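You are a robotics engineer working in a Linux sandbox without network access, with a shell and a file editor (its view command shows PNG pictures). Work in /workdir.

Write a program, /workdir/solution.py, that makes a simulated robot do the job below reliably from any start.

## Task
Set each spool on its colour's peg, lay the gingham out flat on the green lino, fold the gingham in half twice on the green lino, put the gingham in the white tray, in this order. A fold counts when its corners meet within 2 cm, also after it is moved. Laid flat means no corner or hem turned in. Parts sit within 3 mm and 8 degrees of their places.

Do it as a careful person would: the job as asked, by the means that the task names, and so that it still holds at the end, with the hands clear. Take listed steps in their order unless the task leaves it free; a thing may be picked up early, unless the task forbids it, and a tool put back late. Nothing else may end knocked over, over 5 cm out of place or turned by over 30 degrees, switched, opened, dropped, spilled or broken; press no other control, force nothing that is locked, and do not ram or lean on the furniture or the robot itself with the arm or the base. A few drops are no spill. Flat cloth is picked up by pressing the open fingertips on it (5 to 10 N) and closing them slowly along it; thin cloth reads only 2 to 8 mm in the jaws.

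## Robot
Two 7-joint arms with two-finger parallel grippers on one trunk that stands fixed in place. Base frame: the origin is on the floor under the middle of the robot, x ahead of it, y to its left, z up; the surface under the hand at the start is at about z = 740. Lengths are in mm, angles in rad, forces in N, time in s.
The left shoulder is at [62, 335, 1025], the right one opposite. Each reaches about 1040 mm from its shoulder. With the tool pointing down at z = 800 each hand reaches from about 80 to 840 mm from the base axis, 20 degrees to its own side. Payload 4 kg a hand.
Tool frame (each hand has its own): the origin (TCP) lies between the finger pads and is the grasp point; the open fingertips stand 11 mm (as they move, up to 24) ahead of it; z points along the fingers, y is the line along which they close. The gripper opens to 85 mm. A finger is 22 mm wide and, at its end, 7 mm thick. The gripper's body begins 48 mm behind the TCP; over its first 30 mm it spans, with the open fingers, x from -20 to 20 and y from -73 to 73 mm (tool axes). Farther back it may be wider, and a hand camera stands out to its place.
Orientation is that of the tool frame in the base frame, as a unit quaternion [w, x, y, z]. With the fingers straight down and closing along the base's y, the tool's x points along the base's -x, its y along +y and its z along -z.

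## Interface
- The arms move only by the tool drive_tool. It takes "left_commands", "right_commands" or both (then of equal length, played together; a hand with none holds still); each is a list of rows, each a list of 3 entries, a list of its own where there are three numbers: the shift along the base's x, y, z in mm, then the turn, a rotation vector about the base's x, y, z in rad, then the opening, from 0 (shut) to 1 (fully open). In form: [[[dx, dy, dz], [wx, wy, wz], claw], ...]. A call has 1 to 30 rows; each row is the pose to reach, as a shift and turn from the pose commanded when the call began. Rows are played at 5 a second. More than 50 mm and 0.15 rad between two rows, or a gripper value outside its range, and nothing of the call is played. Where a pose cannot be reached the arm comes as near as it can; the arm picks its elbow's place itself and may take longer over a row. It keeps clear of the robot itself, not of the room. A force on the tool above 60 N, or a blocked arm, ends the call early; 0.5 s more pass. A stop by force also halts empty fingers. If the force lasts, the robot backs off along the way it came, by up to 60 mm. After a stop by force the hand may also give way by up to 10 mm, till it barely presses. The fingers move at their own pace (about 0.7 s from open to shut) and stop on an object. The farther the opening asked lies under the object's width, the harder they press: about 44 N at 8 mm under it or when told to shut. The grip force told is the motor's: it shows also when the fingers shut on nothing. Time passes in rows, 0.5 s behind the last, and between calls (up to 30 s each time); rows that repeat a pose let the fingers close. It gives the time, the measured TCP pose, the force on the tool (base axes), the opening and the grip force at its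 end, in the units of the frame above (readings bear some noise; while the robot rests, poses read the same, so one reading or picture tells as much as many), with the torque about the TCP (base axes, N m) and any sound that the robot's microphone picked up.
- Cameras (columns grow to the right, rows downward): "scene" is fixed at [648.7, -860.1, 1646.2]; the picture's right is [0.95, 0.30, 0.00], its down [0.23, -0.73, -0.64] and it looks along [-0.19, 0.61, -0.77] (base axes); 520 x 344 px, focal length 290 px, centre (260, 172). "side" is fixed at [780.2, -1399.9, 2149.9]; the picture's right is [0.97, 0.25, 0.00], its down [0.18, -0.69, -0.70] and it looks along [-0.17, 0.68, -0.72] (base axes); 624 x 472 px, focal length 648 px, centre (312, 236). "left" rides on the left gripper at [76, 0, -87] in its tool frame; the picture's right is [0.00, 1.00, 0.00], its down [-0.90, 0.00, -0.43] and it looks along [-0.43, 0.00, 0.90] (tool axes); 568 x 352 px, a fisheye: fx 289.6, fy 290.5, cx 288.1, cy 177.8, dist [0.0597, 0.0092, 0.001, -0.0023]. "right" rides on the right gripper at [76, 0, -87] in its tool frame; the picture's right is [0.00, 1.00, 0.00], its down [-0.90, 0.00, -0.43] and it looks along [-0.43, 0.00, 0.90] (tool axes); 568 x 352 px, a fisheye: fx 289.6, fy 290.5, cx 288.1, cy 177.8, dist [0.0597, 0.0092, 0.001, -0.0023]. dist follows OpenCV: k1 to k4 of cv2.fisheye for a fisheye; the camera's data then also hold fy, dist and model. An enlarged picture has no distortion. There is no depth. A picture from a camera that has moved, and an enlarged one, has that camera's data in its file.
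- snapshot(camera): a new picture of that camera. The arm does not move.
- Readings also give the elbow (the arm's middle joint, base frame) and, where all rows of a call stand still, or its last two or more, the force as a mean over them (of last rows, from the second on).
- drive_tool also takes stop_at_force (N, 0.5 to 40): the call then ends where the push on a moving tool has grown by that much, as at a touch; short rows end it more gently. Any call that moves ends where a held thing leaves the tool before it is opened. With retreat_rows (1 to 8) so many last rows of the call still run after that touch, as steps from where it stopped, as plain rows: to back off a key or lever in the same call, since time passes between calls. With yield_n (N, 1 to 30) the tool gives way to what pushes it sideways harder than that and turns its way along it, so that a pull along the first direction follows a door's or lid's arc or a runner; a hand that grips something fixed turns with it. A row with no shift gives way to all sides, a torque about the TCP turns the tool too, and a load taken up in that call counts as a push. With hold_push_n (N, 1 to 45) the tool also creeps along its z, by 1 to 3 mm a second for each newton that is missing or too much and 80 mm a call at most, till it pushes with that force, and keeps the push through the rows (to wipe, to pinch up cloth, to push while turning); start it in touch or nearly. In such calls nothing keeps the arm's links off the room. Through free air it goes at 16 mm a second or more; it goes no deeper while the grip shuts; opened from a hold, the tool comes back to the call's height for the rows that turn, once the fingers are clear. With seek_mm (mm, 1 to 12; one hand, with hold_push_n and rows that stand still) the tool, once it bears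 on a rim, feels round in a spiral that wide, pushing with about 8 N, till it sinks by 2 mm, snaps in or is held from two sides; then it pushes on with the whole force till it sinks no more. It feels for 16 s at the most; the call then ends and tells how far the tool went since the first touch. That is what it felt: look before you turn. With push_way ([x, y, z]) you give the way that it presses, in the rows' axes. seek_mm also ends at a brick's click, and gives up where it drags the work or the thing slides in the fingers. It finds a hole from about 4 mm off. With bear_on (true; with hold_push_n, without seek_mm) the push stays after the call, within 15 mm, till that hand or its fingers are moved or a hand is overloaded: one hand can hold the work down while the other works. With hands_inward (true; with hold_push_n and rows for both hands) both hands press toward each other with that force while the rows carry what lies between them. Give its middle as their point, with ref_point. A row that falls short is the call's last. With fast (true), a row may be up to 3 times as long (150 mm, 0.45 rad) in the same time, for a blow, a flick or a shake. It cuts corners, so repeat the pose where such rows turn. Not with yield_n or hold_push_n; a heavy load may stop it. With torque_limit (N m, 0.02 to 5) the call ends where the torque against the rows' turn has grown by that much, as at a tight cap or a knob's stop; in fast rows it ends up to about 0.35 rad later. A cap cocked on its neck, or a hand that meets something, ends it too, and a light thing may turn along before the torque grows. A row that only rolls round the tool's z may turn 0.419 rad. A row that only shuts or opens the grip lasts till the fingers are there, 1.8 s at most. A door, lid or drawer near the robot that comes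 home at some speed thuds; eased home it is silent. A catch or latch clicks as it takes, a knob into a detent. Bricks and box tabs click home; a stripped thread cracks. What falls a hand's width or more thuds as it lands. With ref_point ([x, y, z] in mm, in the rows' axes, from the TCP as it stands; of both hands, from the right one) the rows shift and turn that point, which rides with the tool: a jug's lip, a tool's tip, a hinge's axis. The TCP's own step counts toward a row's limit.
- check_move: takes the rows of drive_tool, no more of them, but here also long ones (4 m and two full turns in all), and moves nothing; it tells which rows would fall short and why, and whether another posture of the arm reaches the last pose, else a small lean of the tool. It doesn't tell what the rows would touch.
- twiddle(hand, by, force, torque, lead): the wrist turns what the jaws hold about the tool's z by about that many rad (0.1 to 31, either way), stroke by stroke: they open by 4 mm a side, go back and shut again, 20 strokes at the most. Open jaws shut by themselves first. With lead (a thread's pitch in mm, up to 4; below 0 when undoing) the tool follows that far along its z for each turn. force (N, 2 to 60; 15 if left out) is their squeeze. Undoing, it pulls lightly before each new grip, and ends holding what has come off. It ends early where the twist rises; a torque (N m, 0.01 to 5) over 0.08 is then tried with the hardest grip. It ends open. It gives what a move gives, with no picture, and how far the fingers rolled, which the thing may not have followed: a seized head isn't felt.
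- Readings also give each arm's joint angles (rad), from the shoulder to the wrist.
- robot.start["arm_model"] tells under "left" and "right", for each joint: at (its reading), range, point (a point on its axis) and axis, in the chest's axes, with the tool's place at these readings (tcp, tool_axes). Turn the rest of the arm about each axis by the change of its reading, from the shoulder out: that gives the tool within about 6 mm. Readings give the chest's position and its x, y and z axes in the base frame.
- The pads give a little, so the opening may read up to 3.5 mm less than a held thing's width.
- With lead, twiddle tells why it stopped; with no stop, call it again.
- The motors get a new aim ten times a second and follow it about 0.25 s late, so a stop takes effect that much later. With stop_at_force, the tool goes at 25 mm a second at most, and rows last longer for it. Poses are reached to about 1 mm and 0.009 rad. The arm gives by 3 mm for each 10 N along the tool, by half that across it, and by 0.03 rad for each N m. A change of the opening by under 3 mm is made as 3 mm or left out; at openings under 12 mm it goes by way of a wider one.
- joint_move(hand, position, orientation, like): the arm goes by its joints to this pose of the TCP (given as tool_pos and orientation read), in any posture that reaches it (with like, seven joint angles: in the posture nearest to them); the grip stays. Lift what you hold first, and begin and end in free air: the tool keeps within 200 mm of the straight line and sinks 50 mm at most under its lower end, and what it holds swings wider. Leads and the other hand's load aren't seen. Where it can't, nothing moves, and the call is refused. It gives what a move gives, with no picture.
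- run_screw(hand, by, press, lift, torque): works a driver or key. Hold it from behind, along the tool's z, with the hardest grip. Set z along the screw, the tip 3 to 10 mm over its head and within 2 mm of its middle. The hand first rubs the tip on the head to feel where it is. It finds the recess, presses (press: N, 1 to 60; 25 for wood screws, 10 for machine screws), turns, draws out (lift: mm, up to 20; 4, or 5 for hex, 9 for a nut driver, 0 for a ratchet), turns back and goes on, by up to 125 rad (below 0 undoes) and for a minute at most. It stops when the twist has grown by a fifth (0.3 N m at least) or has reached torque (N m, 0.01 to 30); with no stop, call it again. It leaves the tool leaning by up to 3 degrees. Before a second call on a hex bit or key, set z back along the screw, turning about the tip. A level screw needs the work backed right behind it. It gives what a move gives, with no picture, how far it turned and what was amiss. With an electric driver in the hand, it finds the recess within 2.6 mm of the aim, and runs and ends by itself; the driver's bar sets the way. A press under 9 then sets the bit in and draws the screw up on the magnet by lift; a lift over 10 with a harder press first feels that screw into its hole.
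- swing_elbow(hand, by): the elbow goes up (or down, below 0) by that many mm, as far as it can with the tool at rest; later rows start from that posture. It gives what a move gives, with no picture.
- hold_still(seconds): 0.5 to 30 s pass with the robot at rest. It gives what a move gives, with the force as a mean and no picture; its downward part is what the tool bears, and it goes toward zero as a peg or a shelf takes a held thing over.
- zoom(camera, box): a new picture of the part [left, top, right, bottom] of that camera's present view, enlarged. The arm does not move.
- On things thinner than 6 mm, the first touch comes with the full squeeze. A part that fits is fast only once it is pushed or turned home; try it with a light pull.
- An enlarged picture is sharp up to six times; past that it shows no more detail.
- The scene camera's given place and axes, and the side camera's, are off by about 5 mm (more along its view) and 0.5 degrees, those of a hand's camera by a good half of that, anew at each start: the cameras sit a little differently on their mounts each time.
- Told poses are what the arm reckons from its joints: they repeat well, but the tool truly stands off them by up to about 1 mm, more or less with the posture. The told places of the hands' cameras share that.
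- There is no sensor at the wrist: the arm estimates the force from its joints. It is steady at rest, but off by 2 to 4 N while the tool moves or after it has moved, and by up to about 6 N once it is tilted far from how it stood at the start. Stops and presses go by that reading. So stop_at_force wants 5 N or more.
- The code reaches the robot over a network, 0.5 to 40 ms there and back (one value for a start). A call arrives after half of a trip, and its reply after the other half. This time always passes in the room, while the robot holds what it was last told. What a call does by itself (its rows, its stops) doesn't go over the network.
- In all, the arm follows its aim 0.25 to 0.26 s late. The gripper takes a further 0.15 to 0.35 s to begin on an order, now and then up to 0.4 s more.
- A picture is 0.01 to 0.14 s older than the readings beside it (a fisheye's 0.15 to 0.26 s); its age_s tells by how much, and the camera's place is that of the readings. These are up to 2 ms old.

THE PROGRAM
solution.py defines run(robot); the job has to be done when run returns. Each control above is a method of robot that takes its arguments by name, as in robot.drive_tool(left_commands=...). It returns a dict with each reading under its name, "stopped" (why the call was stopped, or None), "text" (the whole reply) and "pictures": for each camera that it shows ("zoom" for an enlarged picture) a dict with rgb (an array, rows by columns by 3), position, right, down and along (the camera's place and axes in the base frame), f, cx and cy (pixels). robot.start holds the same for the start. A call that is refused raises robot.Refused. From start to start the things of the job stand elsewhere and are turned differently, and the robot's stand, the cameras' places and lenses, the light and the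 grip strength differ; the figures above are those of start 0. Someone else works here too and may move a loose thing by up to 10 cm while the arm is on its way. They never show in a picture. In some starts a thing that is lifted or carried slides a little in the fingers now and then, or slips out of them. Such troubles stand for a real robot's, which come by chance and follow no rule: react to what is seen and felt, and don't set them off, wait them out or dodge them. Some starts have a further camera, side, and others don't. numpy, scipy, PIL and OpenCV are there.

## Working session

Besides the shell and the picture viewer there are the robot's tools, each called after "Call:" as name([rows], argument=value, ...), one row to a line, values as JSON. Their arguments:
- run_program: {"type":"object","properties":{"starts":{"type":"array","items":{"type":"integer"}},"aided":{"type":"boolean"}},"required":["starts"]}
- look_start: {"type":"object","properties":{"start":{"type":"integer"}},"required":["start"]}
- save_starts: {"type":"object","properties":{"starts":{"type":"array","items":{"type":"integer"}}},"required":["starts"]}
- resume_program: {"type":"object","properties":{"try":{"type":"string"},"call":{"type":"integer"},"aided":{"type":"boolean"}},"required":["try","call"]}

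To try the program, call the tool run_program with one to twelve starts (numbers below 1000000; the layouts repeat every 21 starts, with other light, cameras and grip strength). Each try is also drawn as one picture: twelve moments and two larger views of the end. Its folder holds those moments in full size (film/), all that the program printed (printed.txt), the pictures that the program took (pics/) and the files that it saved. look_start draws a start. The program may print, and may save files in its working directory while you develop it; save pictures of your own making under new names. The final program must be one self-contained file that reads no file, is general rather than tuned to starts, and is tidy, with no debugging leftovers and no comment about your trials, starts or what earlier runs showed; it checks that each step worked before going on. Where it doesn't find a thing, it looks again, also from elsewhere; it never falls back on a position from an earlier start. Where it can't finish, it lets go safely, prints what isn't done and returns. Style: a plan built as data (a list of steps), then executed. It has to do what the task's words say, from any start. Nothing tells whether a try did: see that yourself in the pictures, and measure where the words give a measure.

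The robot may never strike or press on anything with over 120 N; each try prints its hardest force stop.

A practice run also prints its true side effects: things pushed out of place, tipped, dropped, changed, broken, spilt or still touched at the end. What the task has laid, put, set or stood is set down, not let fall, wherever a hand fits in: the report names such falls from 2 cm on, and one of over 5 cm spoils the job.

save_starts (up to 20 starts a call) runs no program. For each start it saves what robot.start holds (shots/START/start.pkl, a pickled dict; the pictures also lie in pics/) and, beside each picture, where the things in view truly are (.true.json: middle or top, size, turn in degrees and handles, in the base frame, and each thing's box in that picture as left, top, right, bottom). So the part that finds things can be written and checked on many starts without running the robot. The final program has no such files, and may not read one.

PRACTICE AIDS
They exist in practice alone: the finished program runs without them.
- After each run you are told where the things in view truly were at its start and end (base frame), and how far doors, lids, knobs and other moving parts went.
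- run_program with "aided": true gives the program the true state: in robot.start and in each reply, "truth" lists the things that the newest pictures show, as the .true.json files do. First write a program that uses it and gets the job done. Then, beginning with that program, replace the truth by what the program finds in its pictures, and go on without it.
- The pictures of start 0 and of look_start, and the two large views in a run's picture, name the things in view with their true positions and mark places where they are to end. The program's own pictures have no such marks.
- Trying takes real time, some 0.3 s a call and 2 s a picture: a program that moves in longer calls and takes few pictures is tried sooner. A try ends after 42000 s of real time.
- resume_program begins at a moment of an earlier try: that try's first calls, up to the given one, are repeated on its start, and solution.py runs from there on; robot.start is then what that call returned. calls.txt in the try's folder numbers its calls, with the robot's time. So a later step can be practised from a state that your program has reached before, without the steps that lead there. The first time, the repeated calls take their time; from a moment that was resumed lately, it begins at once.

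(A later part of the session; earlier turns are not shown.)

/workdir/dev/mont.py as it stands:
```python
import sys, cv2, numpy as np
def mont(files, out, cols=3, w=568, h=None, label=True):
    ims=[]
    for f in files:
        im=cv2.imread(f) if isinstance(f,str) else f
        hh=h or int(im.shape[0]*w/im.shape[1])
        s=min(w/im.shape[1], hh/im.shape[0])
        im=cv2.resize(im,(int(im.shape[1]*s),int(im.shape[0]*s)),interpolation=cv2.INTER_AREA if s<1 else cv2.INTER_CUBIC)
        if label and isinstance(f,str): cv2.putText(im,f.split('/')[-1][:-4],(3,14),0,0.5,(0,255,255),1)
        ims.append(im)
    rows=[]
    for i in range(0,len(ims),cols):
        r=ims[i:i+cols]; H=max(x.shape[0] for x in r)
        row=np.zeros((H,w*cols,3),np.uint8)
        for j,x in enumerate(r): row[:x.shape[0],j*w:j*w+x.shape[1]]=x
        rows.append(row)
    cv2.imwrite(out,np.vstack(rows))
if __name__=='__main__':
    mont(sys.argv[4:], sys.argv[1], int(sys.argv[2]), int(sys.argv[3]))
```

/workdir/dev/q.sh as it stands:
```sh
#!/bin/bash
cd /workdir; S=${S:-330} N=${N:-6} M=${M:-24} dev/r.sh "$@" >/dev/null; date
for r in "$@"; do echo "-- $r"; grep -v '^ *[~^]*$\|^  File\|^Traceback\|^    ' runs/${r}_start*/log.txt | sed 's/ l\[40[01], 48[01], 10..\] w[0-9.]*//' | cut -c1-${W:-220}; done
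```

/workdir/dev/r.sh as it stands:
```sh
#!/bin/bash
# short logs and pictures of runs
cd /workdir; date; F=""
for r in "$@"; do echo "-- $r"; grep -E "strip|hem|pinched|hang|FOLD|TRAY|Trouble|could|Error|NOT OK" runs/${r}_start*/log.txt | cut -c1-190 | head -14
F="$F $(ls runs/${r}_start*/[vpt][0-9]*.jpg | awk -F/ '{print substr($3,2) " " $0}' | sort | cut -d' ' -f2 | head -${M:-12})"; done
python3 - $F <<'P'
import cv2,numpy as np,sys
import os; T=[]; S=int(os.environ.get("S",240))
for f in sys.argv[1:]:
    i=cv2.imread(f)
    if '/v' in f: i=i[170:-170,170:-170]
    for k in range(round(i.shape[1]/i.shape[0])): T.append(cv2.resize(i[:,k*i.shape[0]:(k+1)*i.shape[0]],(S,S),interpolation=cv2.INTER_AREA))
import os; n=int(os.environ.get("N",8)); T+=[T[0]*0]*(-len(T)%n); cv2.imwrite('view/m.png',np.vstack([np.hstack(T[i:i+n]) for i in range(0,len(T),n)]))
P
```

Call:
resume_program(try="229_start8", call=208, aided=true)

```text
start 8: the program ran to its end; ended at 461 s after 44 calls; force stops 0; side effects: none; picture: runs/230_start8/film.png
truly, at the start (base frame, mm): red linen spool middle [493.0, 207.0, 769.0], turned -90.0 degrees; green linen spool middle [641.0, 231.0, 769.0], turned -14.0 degrees; blue linen spool middle [373.0, 207.0, 769.0], turned -90.0 degrees; yellow linen spool middle [433.0, 207.0, 769.0], turned -90.0 degrees; black linen spool middle [553.0, 207.0, 769.0], turned -90.0 degrees; gingham middle [778.0, 235.0, 759.0], its own corners [[781.0, 200.0, 742.0], [794.0, 108.0, 756.0], [798.0, 100.0, 763.0], [672.0, 289.0, 741.0]], 27% lying open; green lino top [590.0, -85.0, 740.0], turned -90.0 degrees; fabric tray top [476.0, -430.0, 744.0], turned -73.0 degrees; thread stand middle [493.0, 295.0, 772.0], turned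 -90.0 degrees; thread board middle [493.0, 255.0, 744.0], turned -90.0 degrees; white tray middle [476.0, -430.0, 755.0], turned -73.0 degrees; yellow painting t-shirt middle [766.0, -410.0, 775.0], its own corners (two of the hem, then the upper outer ends) [[847.0, -415.0, 742.0], [771.0, -433.0, 741.0], [750.0, -312.0, 741.0], [827.0, -483.0, 743.0]], the middle of its top edge [674.0, -357.0, 742.0], 17% lying open
truly, at the end (base frame, mm): red linen spool middle [493.0, 207.0, 769.0], turned -90.0 degrees; green linen spool middle [672.0, 236.0, 754.0], turned -90.0 degrees; blue linen spool middle [373.0, 207.0, 769.0], turned -90.0 degrees; yellow linen spool middle [433.0, 207.0, 769.0], turned -90.0 degrees; black linen spool middle [553.0, 207.0, 769.0], turned -90.0 degrees; gingham middle [453.0, -449.0, 748.0], its own corners [[527.0, -349.0, 745.0], [521.0, -355.0, 750.0], [514.0, -349.0, 748.0], [532.0, -353.0, 749.0]], 26% lying open; green lino top [590.0, -85.0, 740.0], turned -90.0 degrees; fabric tray top [476.0, -430.0, 744.0], turned -73.0 degrees; white tray middle [476.0, -430.0, 755.0], turned -73.0 degrees; wing nut middle [627.0, -620.0, 751.0], turned -10.0 degrees; black collar middle [595.0, -665.0, 746.0], turned -90.0 degrees; thread stand middle [493.0, 295.0, 772.0], turned -90.0 degrees; yellow painting t-shirt middle [766.0, -410.0, 775.0], its own corners (two of the hem, then the upper outer ends) [[847.0, -415.0, 742.0], [771.0, -433.0, 741.0], [750.0, -312.0, 741.0], [827.0, -483.0, 743.0]], the middle of its top edge [674.0, -357.0, 742.0], 17% lying open; wing nut middle [692.0, -620.0, 751.0], turned 7.0 degrees; black collar middle [660.0, -665.0, 746.0], turned -90.0 degrees; thread board middle [493.0, 255.0, 744.0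], turned -90.0 degrees
```

```bash
cd /workdir; dev/q.sh 230
```

```text
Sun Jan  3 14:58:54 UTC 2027
-- 230
[4 t409] FOLD deeper [6.9 2.5] broader [6.9 3.2] flaw 7.1 miss [8, 8, 8, 9, 10, 14] [[540, 55, 742], [537, 47, 746], [531, 52, 744], [545, 49, 745]] 0.26
[10 t423] fold taken 20 [8, 8, 11, 11, 11, 16] l[362, -98, 782] w3.2 [[541, 42, 742], [534, 35, 746], [530, 42, 744], [545, 36, 746]] 0.24
[11 t424] hang O [9, 9, 11, 11, 12, 18] l[364, -84, 824] w2.8 [[534, 23, 742], [526, 16, 746], [522, 24, 744], [537, 15, 746]] 0.2
  joints [-0.761, 0.66, -0.461, 1.861, -0.695, 1.168, 0.771]
[18 t435] pinched K l[364, -83, 824] w2.8 r[453, -116, 784] w3.2 [[533, 22, 742], [525, 16, 746], [521, 23, 744], [536, 15, 746]] 0.19
[22 t439] hem held [8, 9, 11, 11, 12, 17] l[330, -91, 898] w24.0 r[453, -116, 784] w3.2 [[533, 22, 742], [525, 16, 746], [521, 23, 744], [536, 15, 746]] 0.21
[25 t444] hem towed [8, 9, 11, 12, 13, 17] r[409, -160, 807] w3.2 [[513, -49, 741], [503, -53, 746], [501, -45, 744], [514, -56, 746]] 0.22
[27 t446] hem towed [8, 9, 11, 11, 12, 17] r[385, -215, 810] w3.2 [[492, -106, 741], [483, -109, 746], [481, -101, 744], [493, -113, 746]] 0.22
[29 t447] hem towed [8, 9, 11, 11, 13, 18] r[397, -274, 811] w3.2 [[482, -149, 741], [474, -154, 746], [470, -147, 744], [485, -156, 746]] 0.22
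[31 t448] hem towed [7, 8, 11, 11, 12, 17] r[423, -330, 812] w3.2 [[488, -194, 741], [480, -199, 746], [476, -193, 744], [491, -200, 746]] 0.22
[33 t450] hem towed [7, 9, 10, 11, 12, 17] r[453, -384, 811] w3.2 [[493, -233, 741], [486, -239, 745], [481, -234, 744], [497, -238, 747]] 0.23
[35 t451] hem towed [9, 9, 11, 12, 15, 17] r[476, -439, 811] w3.2 [[511, -296, 745], [504, -302, 752], [498, -296, 753], [515, -300, 752]] 0.21
[37 t453] hem towed [7, 10, 10, 11, 13, 18] r[494, -485, 788] w3.2 [[524, -339, 745], [518, -345, 750], [511, -338, 748], [529, -342, 749]] 0.24
[39 t454] hem landed [6, 9, 10, 11, 13, 17] r[498, -497, 779] w3.6 [[527, -350, 745], [520, -356, 750], [514, -350, 748], [531, -353, 749]] 0.24
[41 t458] END [8, 9, 10, 11, 13, 18] r[509, -531, 837] w23.6 [[527, -349, 745], [521, -355, 750], [514, -349, 748], [532, -353, 749]] 0.26
```

View /workdir/view/m.png

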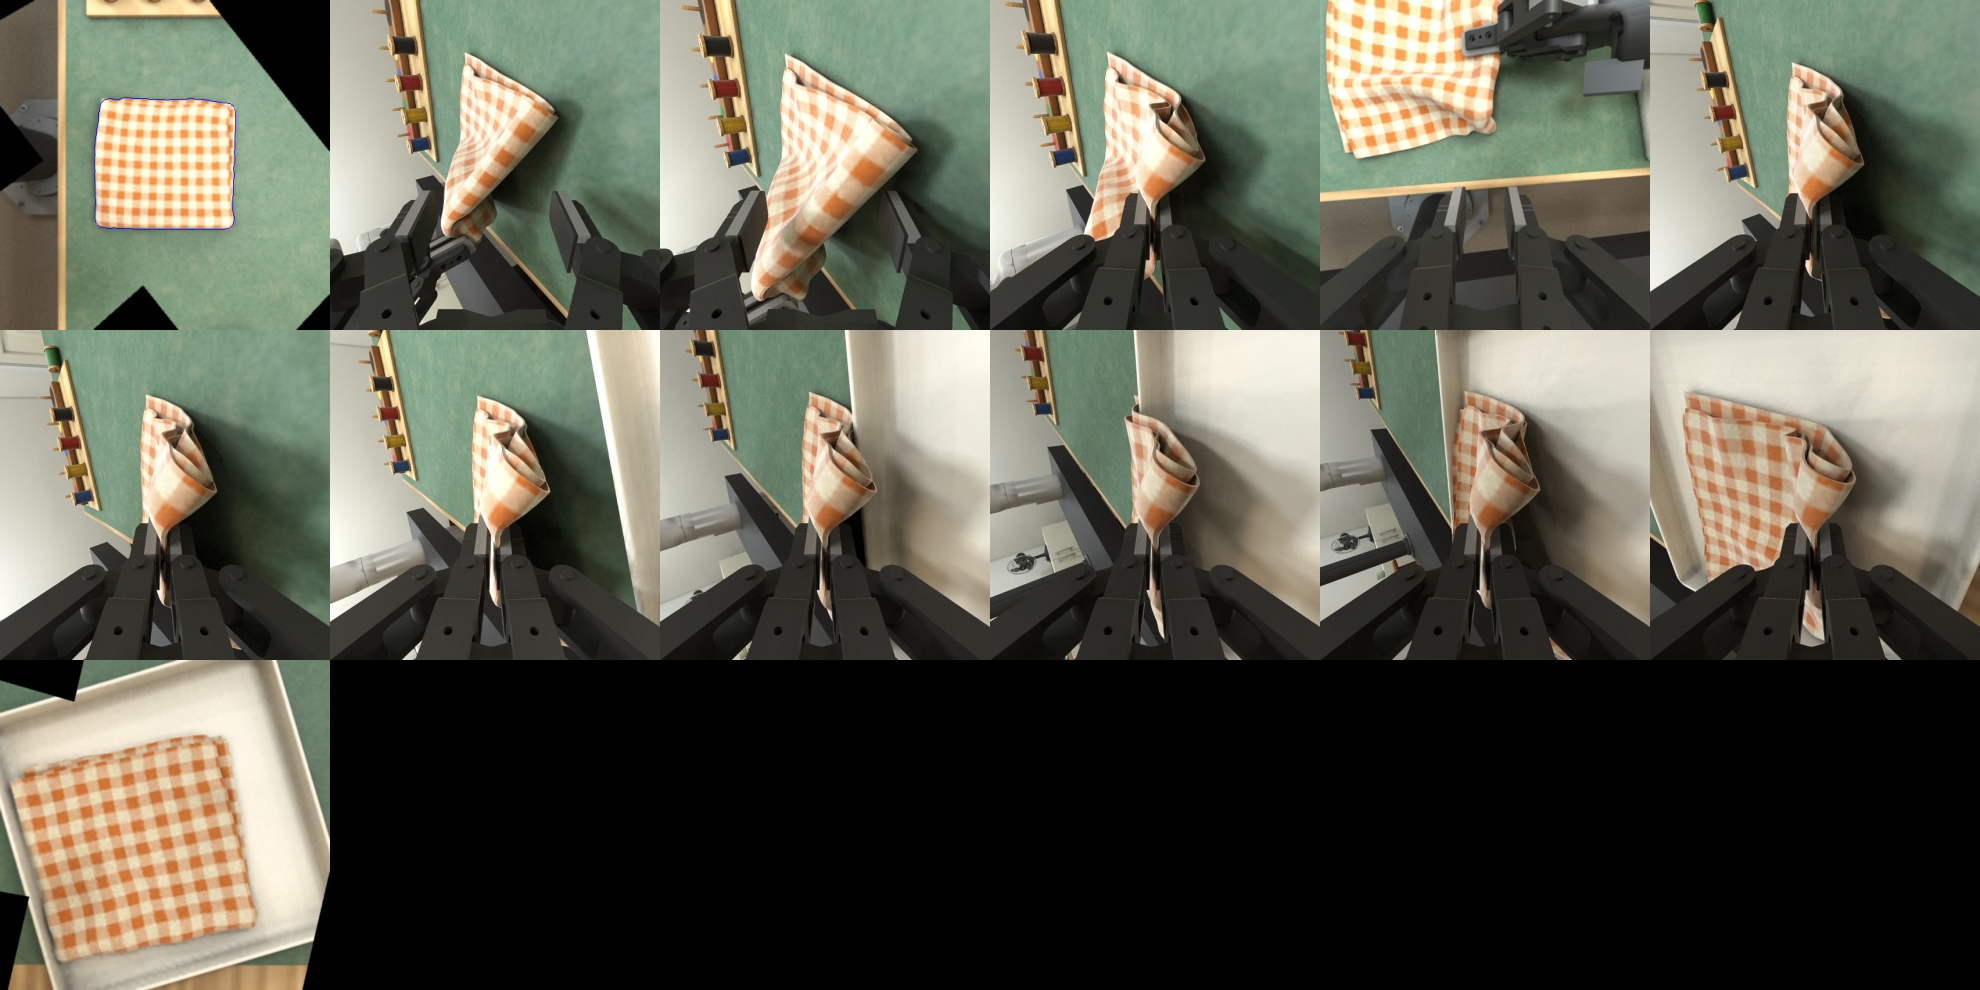

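```bash
cd /workdir; grep -E "sheet|gingham:" runs/227_start157/log.txt | cut -c1-80 | awk '{printf "%s;", $0} END {print ""}' | sed 's/  sheet//g'; grep -E "smoothed" runs/227_start157/log.txt | cut -c1-140 | tail -22; grep -vE "^ " runs/227_start154/log.txt | sed -n 2,28p | cut -c1-200
```

```text
 [ 63.1  96.6 138.3 123.1] 11.4 0.079; [256.4 106.3 302.2 455.7] 20.6 0.482; [333.5 355.8 339.7 341.3] 24.4 0.898; [373.5 352.9 376.4 362.3] 27.1 1.028; [376.7 354.  373.  362.6] 25.7 1.03; [375.5 355.8 376.9 361.8] 27.2 1.036; [375.7 354.2 377.  362.1] 27.2 1.034; [375.5 355.  377.8 361.9] 27.1 1.036; [376.2 355.1 377.5 362.5] 27.5 1.037; [ 24.4 341.9 289.1 428.6] 28.0 0.383; [245.4 280.1 232.1 454.9] 123.5 0.454; [268.8 273.4 156.9 416.1] 70.3 0.451;gingham: the fingers missed the cloth; looking again; [241.  335.5 155.6 475.3] 65.1 0.522; [344.  312.8 323.  365.8] 32.7 0.855; [376.7 355.9 367.9 359.7] 10.7 1.025;
[381 t700] smoothed [[345, 201, 745], [347, -155, 743], [717, -154, 743], [690, 165, 766]] 0.99
[403 t738] smoothed [[347, 198, 744], [345, -158, 743], [716, -158, 743], [690, 163, 768]] 0.98
[425 t776] smoothed [[343, 198, 744], [345, -158, 743], [715, -158, 743], [689, 164, 767]] 1.0
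[447 t810] smoothed [[342, 198, 744], [346, -160, 743], [716, -158, 743], [689, 163, 767]] 0.99
[469 t848] smoothed [[344, 199, 744], [348, -159, 743], [717, -158, 743], [691, 164, 767]] 0.99
[491 t886] smoothed [[346, 198, 744], [347, -159, 743], [717, -158, 743], [691, 164, 767]] 0.98
[714 t1388] smoothed [[346, -157, 741], [336, 196, 741], [695, 217, 741], [708, -123, 757]] 0.98
[21 t52] == set each spool on its peg
[30 t64] spool [358.7 141.2] None yello T0 z769.0 err[0.7 0.2] peg yaw 2.62 lean 0.25 w 44 room 30.7
[41 t78] seated yellow [ 0.2 -0.6  0. ]
[49 t86] spool [299.3 155.1] None blue  T0 z769.0 err[0.3 0.1] peg yaw 2.36 lean 0.25 w 44 room 31.1
[60 t101] seated blue [-0.4  0.5 13.3]
[68 t109] spool [436.5 149.3] None red l T0 z769.0 err[0.5 0.3] peg yaw 2.88 lean 0.25 w 44 room 30.3
[79 t124] seated red [0.5 0.3 0. ]
[87 t134] spool [503.5 157.1] None black T0 z769.0 err[0.5 0.1] peg yaw 2.62 lean 0.25 w 44 room 28.2
[98 t150] seated black [-0.2  1.   0.4]
[109 t164] spool [574.3  89.6] 99 green T90 z754.0 err[ 2.3 -0.4] stand yaw 1.73 lean 0.52 w 42 room 29.6
[115 t170] spool [573.8  89.6] 96 green T90 z754.0 err[ 1.8 -0.4] stand yaw 1.68 lean 0.52 w 42 room 31.0
[127 t194] spool [585.9   2.4] None green T0 z761.0 err[ 0.9 -0.6] peg yaw 2.62 lean 0.25 w 44 room 141.6
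[138 t209] seated green [ 0.1 -0.4  0.2]
spools: a spool is no longer where it was seen; looking again
spools: a spool is out of reach; looking again
spools: a spool is no longer where it was seen; looking again
spools: a spool is out of reach; looking again
spools: a spool is out of reach; looking again
spools: a spool is out of reach; looking again
spools: a spool is no longer where it was seen; looking again
could not set each spool on its peg: not on their pegs: red
[376 t518] == set each spool on its peg
[379 t523] == make room on the lino
[389 t538] place [510. -69.] (np.float64(-261.0), np.float64(123.0)) 258.0 780.0
[409 t574] place [510. -91.] (np.float64(-305.0), np.float64(123.0)) 258.0 780.0
[409 t574] tray [ 434.5 -440.4] -93.28524375534438 {'name': 'white tray', 'centre': [435.0, -438.0, 755.0], 'size': [260.0, 260.0, 30.0], 'yaw': -93.0, 'tilt': 0, 'foot_top_z': [740.0, 770.0]}
[409 t574] == lay the gingham out flat
```

```bash
cd /workdir; python3 - <<'E'
import sys,glob; sys.path.insert(0,'dev')
from mont import mont
import cv2
F=[]
for f in sorted(glob.glob('runs/227_start157/v*.jpg')):
    im=cv2.imread(f)
    if len(im)==660: im=cv2.resize(im[80:-80,80:-80],(250,250),interpolation=cv2.INTER_AREA); cv2.putText(im,f[-7:-4],(3,14),0,.5,(0,255,255),1); F.append(im)
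mont(F,'view/m.png',8,250)
E
```

```text
(no output)
```

View /workdir/view/m.png

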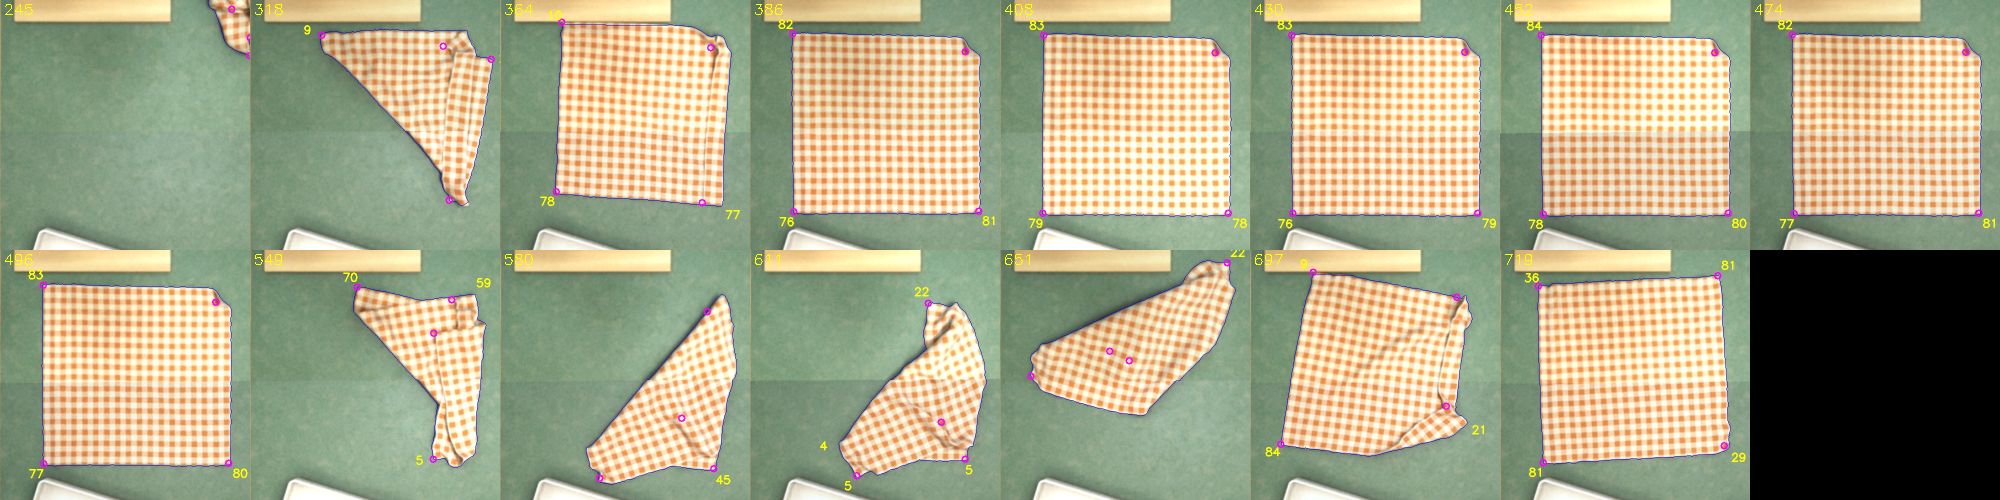

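```bash
cd /workdir; cat dev/spools.py | sed -n '/^class Spools/,$p'
```

```text
class Spools:
    """Sets the spools on their pegs with the hand that is nearer to the stand."""

    def __init__(self, bench):
        self.bench, self.arms, self.done = bench, bench.arms, set()
        self.hand, self.row, self.board = "left", None, None

    def look_for_pegs(self, xy):
        picture = self.bench.look(self.hand, xy, 380, np.pi / 2, WIDE)
        holes = find_holes(Map([picture], STAND_TOP + SPOOL_LENGTH, xy, 260))
        return find_pegs(Map([picture], STAND_TOP, xy, 300, 1.5), holes)

    def find_stand(self):
        """Finds the pegs and notes which of them bear a spool."""
        bench = self.bench
        rough = self.row or find_pegs(Map(bench.overview, STAND_TOP, (540, -85), np.array([400, 640]), 2.0))
        places = [(x, y) for y in (300, 100, -100) for x in (440, 640)]
        for xy in ([rough[2][1]] if rough else []) + places:
            row = self.look_for_pegs(xy)
            if row and norm(row[2][1] - xy) > 40:
                row = self.look_for_pegs(row[2][1])
            names = [name for name, _ in self.row or row or []]
            if not row or set(names) != set(COLOURS):
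                continue
            self.row = [(name, p) for name, (_, p) in zip(names, row)]
            self.done = {name for name, (bare, _) in zip(names, row) if not bare}
            self.pegs, self.stand, self.way = dict(self.row), row[2][1], unit(row[-1][1] - row[0][1])
            if self.board is None:
                view, beside = bench.table, np.array(list(self.pegs.values()))
                side = min((1, -1), key=lambda s: view.at(view.lino, beside + s * 75 * across(self.way)).mean())
                self.board = self.stand + side * 40 * across(self.way)
            return
        raise Trouble("the pegs are not in sight")

    def off_board(self, xy):
        """The shortest way from the board to this place."""
        axes = np.array([self.way, across(self.way)])
        local = axes @ (xy - self.board)
        return (local - np.clip(local, [-155, -80], [155, 80])) @ axes

    def spools_in(self, picture, xy, half):
        tops, sides = (Map([picture], TABLE + z, xy, half) for z in (48, 19))
        lying = find_lying(sides)
        standing = [Spool(p) for p in find_holes(tops)
                    if all(norm(picture.onto(at(p, tops.z), sides.z) - s.xy) > 25 for s in lying)]
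        barred = sides.box(self.stand, self.way, 152, 38) | sides.grown(sides.gingham(), -18)
        return [s for s in standing + lying if sides.at(barred, s.xy) < 0.5 and self.bench.on_lino(s.xy, 20)]

    def search(self):
        """Yields the loose spools, near the board first and then all over the lino."""
        front = unit(self.board - self.stand)
        places = [self.board + x * self.way + 45 * front for x in (-110, 110)]
        wider = [p for p in self.board + lattice(np.arange(-300, 601, 200), np.arange(-650, 201, 200))
                 if self.bench.on_lino(p, 40) and norm(p - SHOULDER[self.hand][:2]) < 780]
        for xy in places + sorted(wider, key=lambda p: norm(p - self.board)):
            found = self.spools_in(self.bench.look(self.hand, xy, 380), xy, 220)
            yield from sorted(found, key=lambda s: (s.axis is not None, norm(s.xy - xy)))

    def look_closely(self, xy):
        """The spool that is now nearest to this place, seen from straight above, and the room around it."""
        for _ in range(3):
            picture = self.bench.look(self.hand, xy, 270)
            found = self.spools_in(picture, xy, 130)
            if not found:
                break
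            spool = min(found, key=lambda s: norm(s.xy - xy))
            if norm(spool.xy - xy) > 25:
                xy = spool.xy
                continue
            view = Map([picture] + self.bench.overview, TABLE + 15, xy, 200)
            board = view.box(self.board, self.way, 155, 80)
            cloth = view.gingham()
            things = view.grown(view.grown(~view.lino & ~view.grown(board, 8) & ~view.grown(cloth, 5), -2), 2)
            things = (things | view.grown(cloth, -20)) & ~spool.footprint(view, 8) & self.bench.on_lino(view.xy, -12)
            others = [s.footprint(view) for s in found if s is not spool]
            row = view.box(self.stand, self.way, 135, 15)
            levels = {BOARD_TOP + 1: board, STAND_TOP + 1: view.box(self.stand, self.way, 148, 28),
                      BOARD_TOP + SPOOL_LENGTH + 2: np.any(others + [things], 0), STAND_TOP + SPOOL_LENGTH + 2: row}
            return spool, view, {height: view.distance(mask) for height, mask in levels.items()}
        raise Trouble("a spool is no longer where it was seen")

    def grasps(self, spool):
        """The ways to take this spool."""
        off = self.off_board(spool.xy)
        floor = BOARD_TOP if norm(off) < 7 else TABLE
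        if spool.axis is None:
            may_lean = 7 <= norm(off) < 40
            middle = at(spool.xy - may_lean * 5 * unit(off), floor + SPOOL_LENGTH / 2)
            for yaw, lean in lattice(np.arange(24) * np.pi / 12, (0.25, 0.42)):
                ahead = np.array([6 * np.sin(lean), 0, 8 + 6 * np.cos(lean)])
                liking = -8 * lean - may_lean * 12 * abs(unit(off) @ across(toward(yaw)))
                yield Grasp(self.hand, middle, yaw, lean, ahead, 44 + 4 * may_lean, "move" if may_lean else "peg", liking)
            return
        middle = at(spool.xy, floor + SPOOL_RADIUS)
        for yaw in heading(spool.axis) + np.array([0, np.pi]):
            yield Grasp(self.hand, middle, yaw, TURNING_LEAN, (0, 0, 15.5), 42, "stand", 6)
            for lean in (0, 0.25, -0.25):
                yield Grasp(self.hand, middle, yaw, lean, (0, 0, 13), 42, "lay", -4 * abs(lean), np.pi / 2)
                yield Grasp(self.hand, middle, yaw + np.pi / 2, lean, (0, 0, 24), 54, "lay", -2 - 4 * abs(lean))

    def choose(self, spool, view, levels):
        """The best grasp and the room it has."""
        options = []
        for grasp in self.grasps(spool):
            twist = abs(grasp.pose.yaw - mid_yaw(self.hand, spool.xy))
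            if twist < 2.5 and in_reach(self.hand, grasp.pose):
                room = clearance(view, levels, grasp.pose)
                options.append((2 * min(room, 7) + 0.05 * min(room, 30) + grasp.liking - 0.5 * twist, room, grasp))
        if not options:
            raise Trouble("a spool is out of reach")
        return max(options, key=lambda option: option[0])[:0:-1]

    def take(self, grasp):
        bench, hand = self.bench, self.hand
        back = -grasp.pose.axes[:, 2] if grasp.use == "stand" else UP
        bench.travel(hand, grasp.pose.shifted(42 * back))
        if not self.arms.go(hand, grasp.pose, stop_at_force=9) and norm(self.arms.pose(hand).p - grasp.pose.p) > 4:
            raise Trouble("the fingers met something")
        self.arms.grip({hand: 0})
        if not grasp.width - 23 < self.arms.opening(hand) < grasp.width - 5:
            self.arms.grip({hand: grasp.width})
            raise Trouble("the fingers missed the spool")

    def carry(self, goal):
        self.bench.travel(self.hand, goal, STAND_TOP + SPOOL_LENGTH + 48)
        if self.arms.opening(self.hand) < 20:
            raise Trouble("the spool slipped out")

    def let_go(self, grasp):
        self.arms.grip({self.hand: grasp.width + 4})
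        self.bench.go(self.hand, self.arms.pose(self.hand).shifted(50 * UP), step=25)

    def find_room(self, spool):
        """A place on the lino that is free just now and where the hand can lie low."""
        bench = self.bench

        def best(view):
            reach = np.linalg.norm(view.xy - SHOULDER[self.hand][:2], axis=-1)
            allowed = (reach > 520) & (reach < 640) & (view.xy[..., 0] > 400)
            return bench.free_place(view, spool.xy, allowed, spool.footprint(view, 20))

        place = best(bench.table)
        return best(Map([bench.look(self.hand, place, 380, box=WIDE)] + bench.overview, TABLE, place, 220, 2.0))

    def set_down(self, grasp, place):
        """Sets the held spool down, upright if the hold allows it."""
        bench, hand = self.bench, self.hand
        floor = BOARD_TOP if norm(self.off_board(place)) < 7 else TABLE
        middle = at(place, floor + (SPOOL_RADIUS if grasp.use == "lay" else SPOOL_LENGTH / 2))
        yaw = mid_yaw(hand, place)
        if grasp.use == "stand":
            yaw += 0.85 * side_of(hand)
            pose = grasp.holding(middle, yaw, TURNING_LEAN - np.pi / 2)
            self.carry(grasp.holding(middle + 90 * UP, yaw, 0))
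            bench.go(hand, pose.shifted(70 * UP), pose.shifted(40 * UP), pose.shifted(16 * UP))
        else:
            pose = grasp.holding(middle, grasp.pose.yaw if grasp.use == "peg" else yaw + grasp.axis_turn)
            self.carry(pose.shifted(18 * UP))
        self.arms.go(hand, pose.shifted(-10 * UP), stop_at_force=6)
        self.let_go(grasp)
        if grasp.use == "stand":
            bench.lift_clear(hand)
            bench.untwist()

    def set_on_peg(self, grasp):
        """Names the held spool's colour and sets it on that peg; False if it is still in the hand."""
        bench, hand = self.bench, self.hand
        now = self.arms.pose(hand)
        bench.go(hand, within_reach(hand, now.but(p=at(now.p, CLEAR_Z))))
        picture, now = bench.picture(hand, FINGERTIPS), self.arms.pose(hand)
        colour = thread_colour(picture, now.p + now.axes @ grasp.in_hand - UP * SPOOL_LENGTH / 2)
        if colour in self.done:
            return False
        yaw = easy_yaw(hand, self.pegs[colour], heading(self.way))
        self.carry(within_reach(hand, grasp.holding(at(self.pegs[colour], PEG_TOP + 52), yaw)))
        peg = find_disc(bench.picture(hand, FINGERTIPS), self.pegs[colour])
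        if peg is None:
            return False
        seated = grasp.holding(at(peg, STAND_TOP + SPOOL_LENGTH / 2), yaw)
        bench.go(hand, seated.shifted(UP * (PEG_TOP - STAND_TOP + 12)), step=20)
        self.arms.go(hand, seated.shifted(-8 * UP), stop_at_force=7)
        if self.arms.pose(hand).p[2] > seated.p[2] + 16:
            self.arms.go(hand, *[self.arms.pose(hand)] * 3, hold_push_n=8, seek_mm=5, push_way=[0, 0, -1])
        print(stamp(), "seated", colour, self.arms.pose(hand).p - seated.p)  # dev
        if self.arms.pose(hand).p[2] > seated.p[2] + 25:
            return False
        self.let_go(grasp)
        self.done.add(colour)
        return True

    def handle(self, xy, fussy):
        """Works on the spool at this place till it is on its peg; False if it has too little room as yet."""
        place = None
        for _ in range(5):
            spool, view, levels = self.look_closely(xy)
            grasp, room = self.choose(spool, view, levels)
            note(self, spool, grasp, room)  # dev
            if room < 2 and fussy:
                return False
            if grasp.use != "peg" and place is None:
                place, xy = self.find_room(spool), spool.xy
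                continue
            self.take(grasp)
            if grasp.use != "peg":
                self.set_down(grasp, place)
                xy = place
            elif self.set_on_peg(grasp):
                return True
            else:
                self.set_down(grasp, spool.xy)
                self.find_stand()
                break
        raise Trouble("a spool would not go on its peg")

    def recover(self):
        """Sets down what the hand may still hold and lifts it clear."""
        hand = self.hand
        if self.arms.asked[hand] == 0 and self.arms.opening(hand) > 20:
            self.arms.go(hand, self.arms.pose(hand).shifted(-150 * UP), stop_at_force=6)
            self.arms.grip({hand: self.arms.opening(hand) + 16})
        self.bench.go_home()

    def set_all(self):
        self.bench.park(other(self.hand))
        self.find_stand()
        for _ in range(len(COLOURS) + 7):
            if len(self.done) == len(COLOURS):
                return
            try:
                put_off = []
                for spool in itertools.islice(self.search(), len(COLOURS) - len(self.done)):
                    if self.handle(spool.xy, True):
                        break
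                    put_off.append(spool)
                else:
                    if not put_off:
                        raise Trouble("no loose spool is in sight")
                    self.handle(put_off[0].xy, False)
            except Trouble as trouble:
                print(f"spools: {trouble}; looking again")
                self.recover()
            if len(self.done) == len(COLOURS):
                self.find_stand()
        if len(self.done) < len(COLOURS):
            raise Trouble("not on their pegs: " + ", ".join(c for c in COLOURS if c not in self.done))
```

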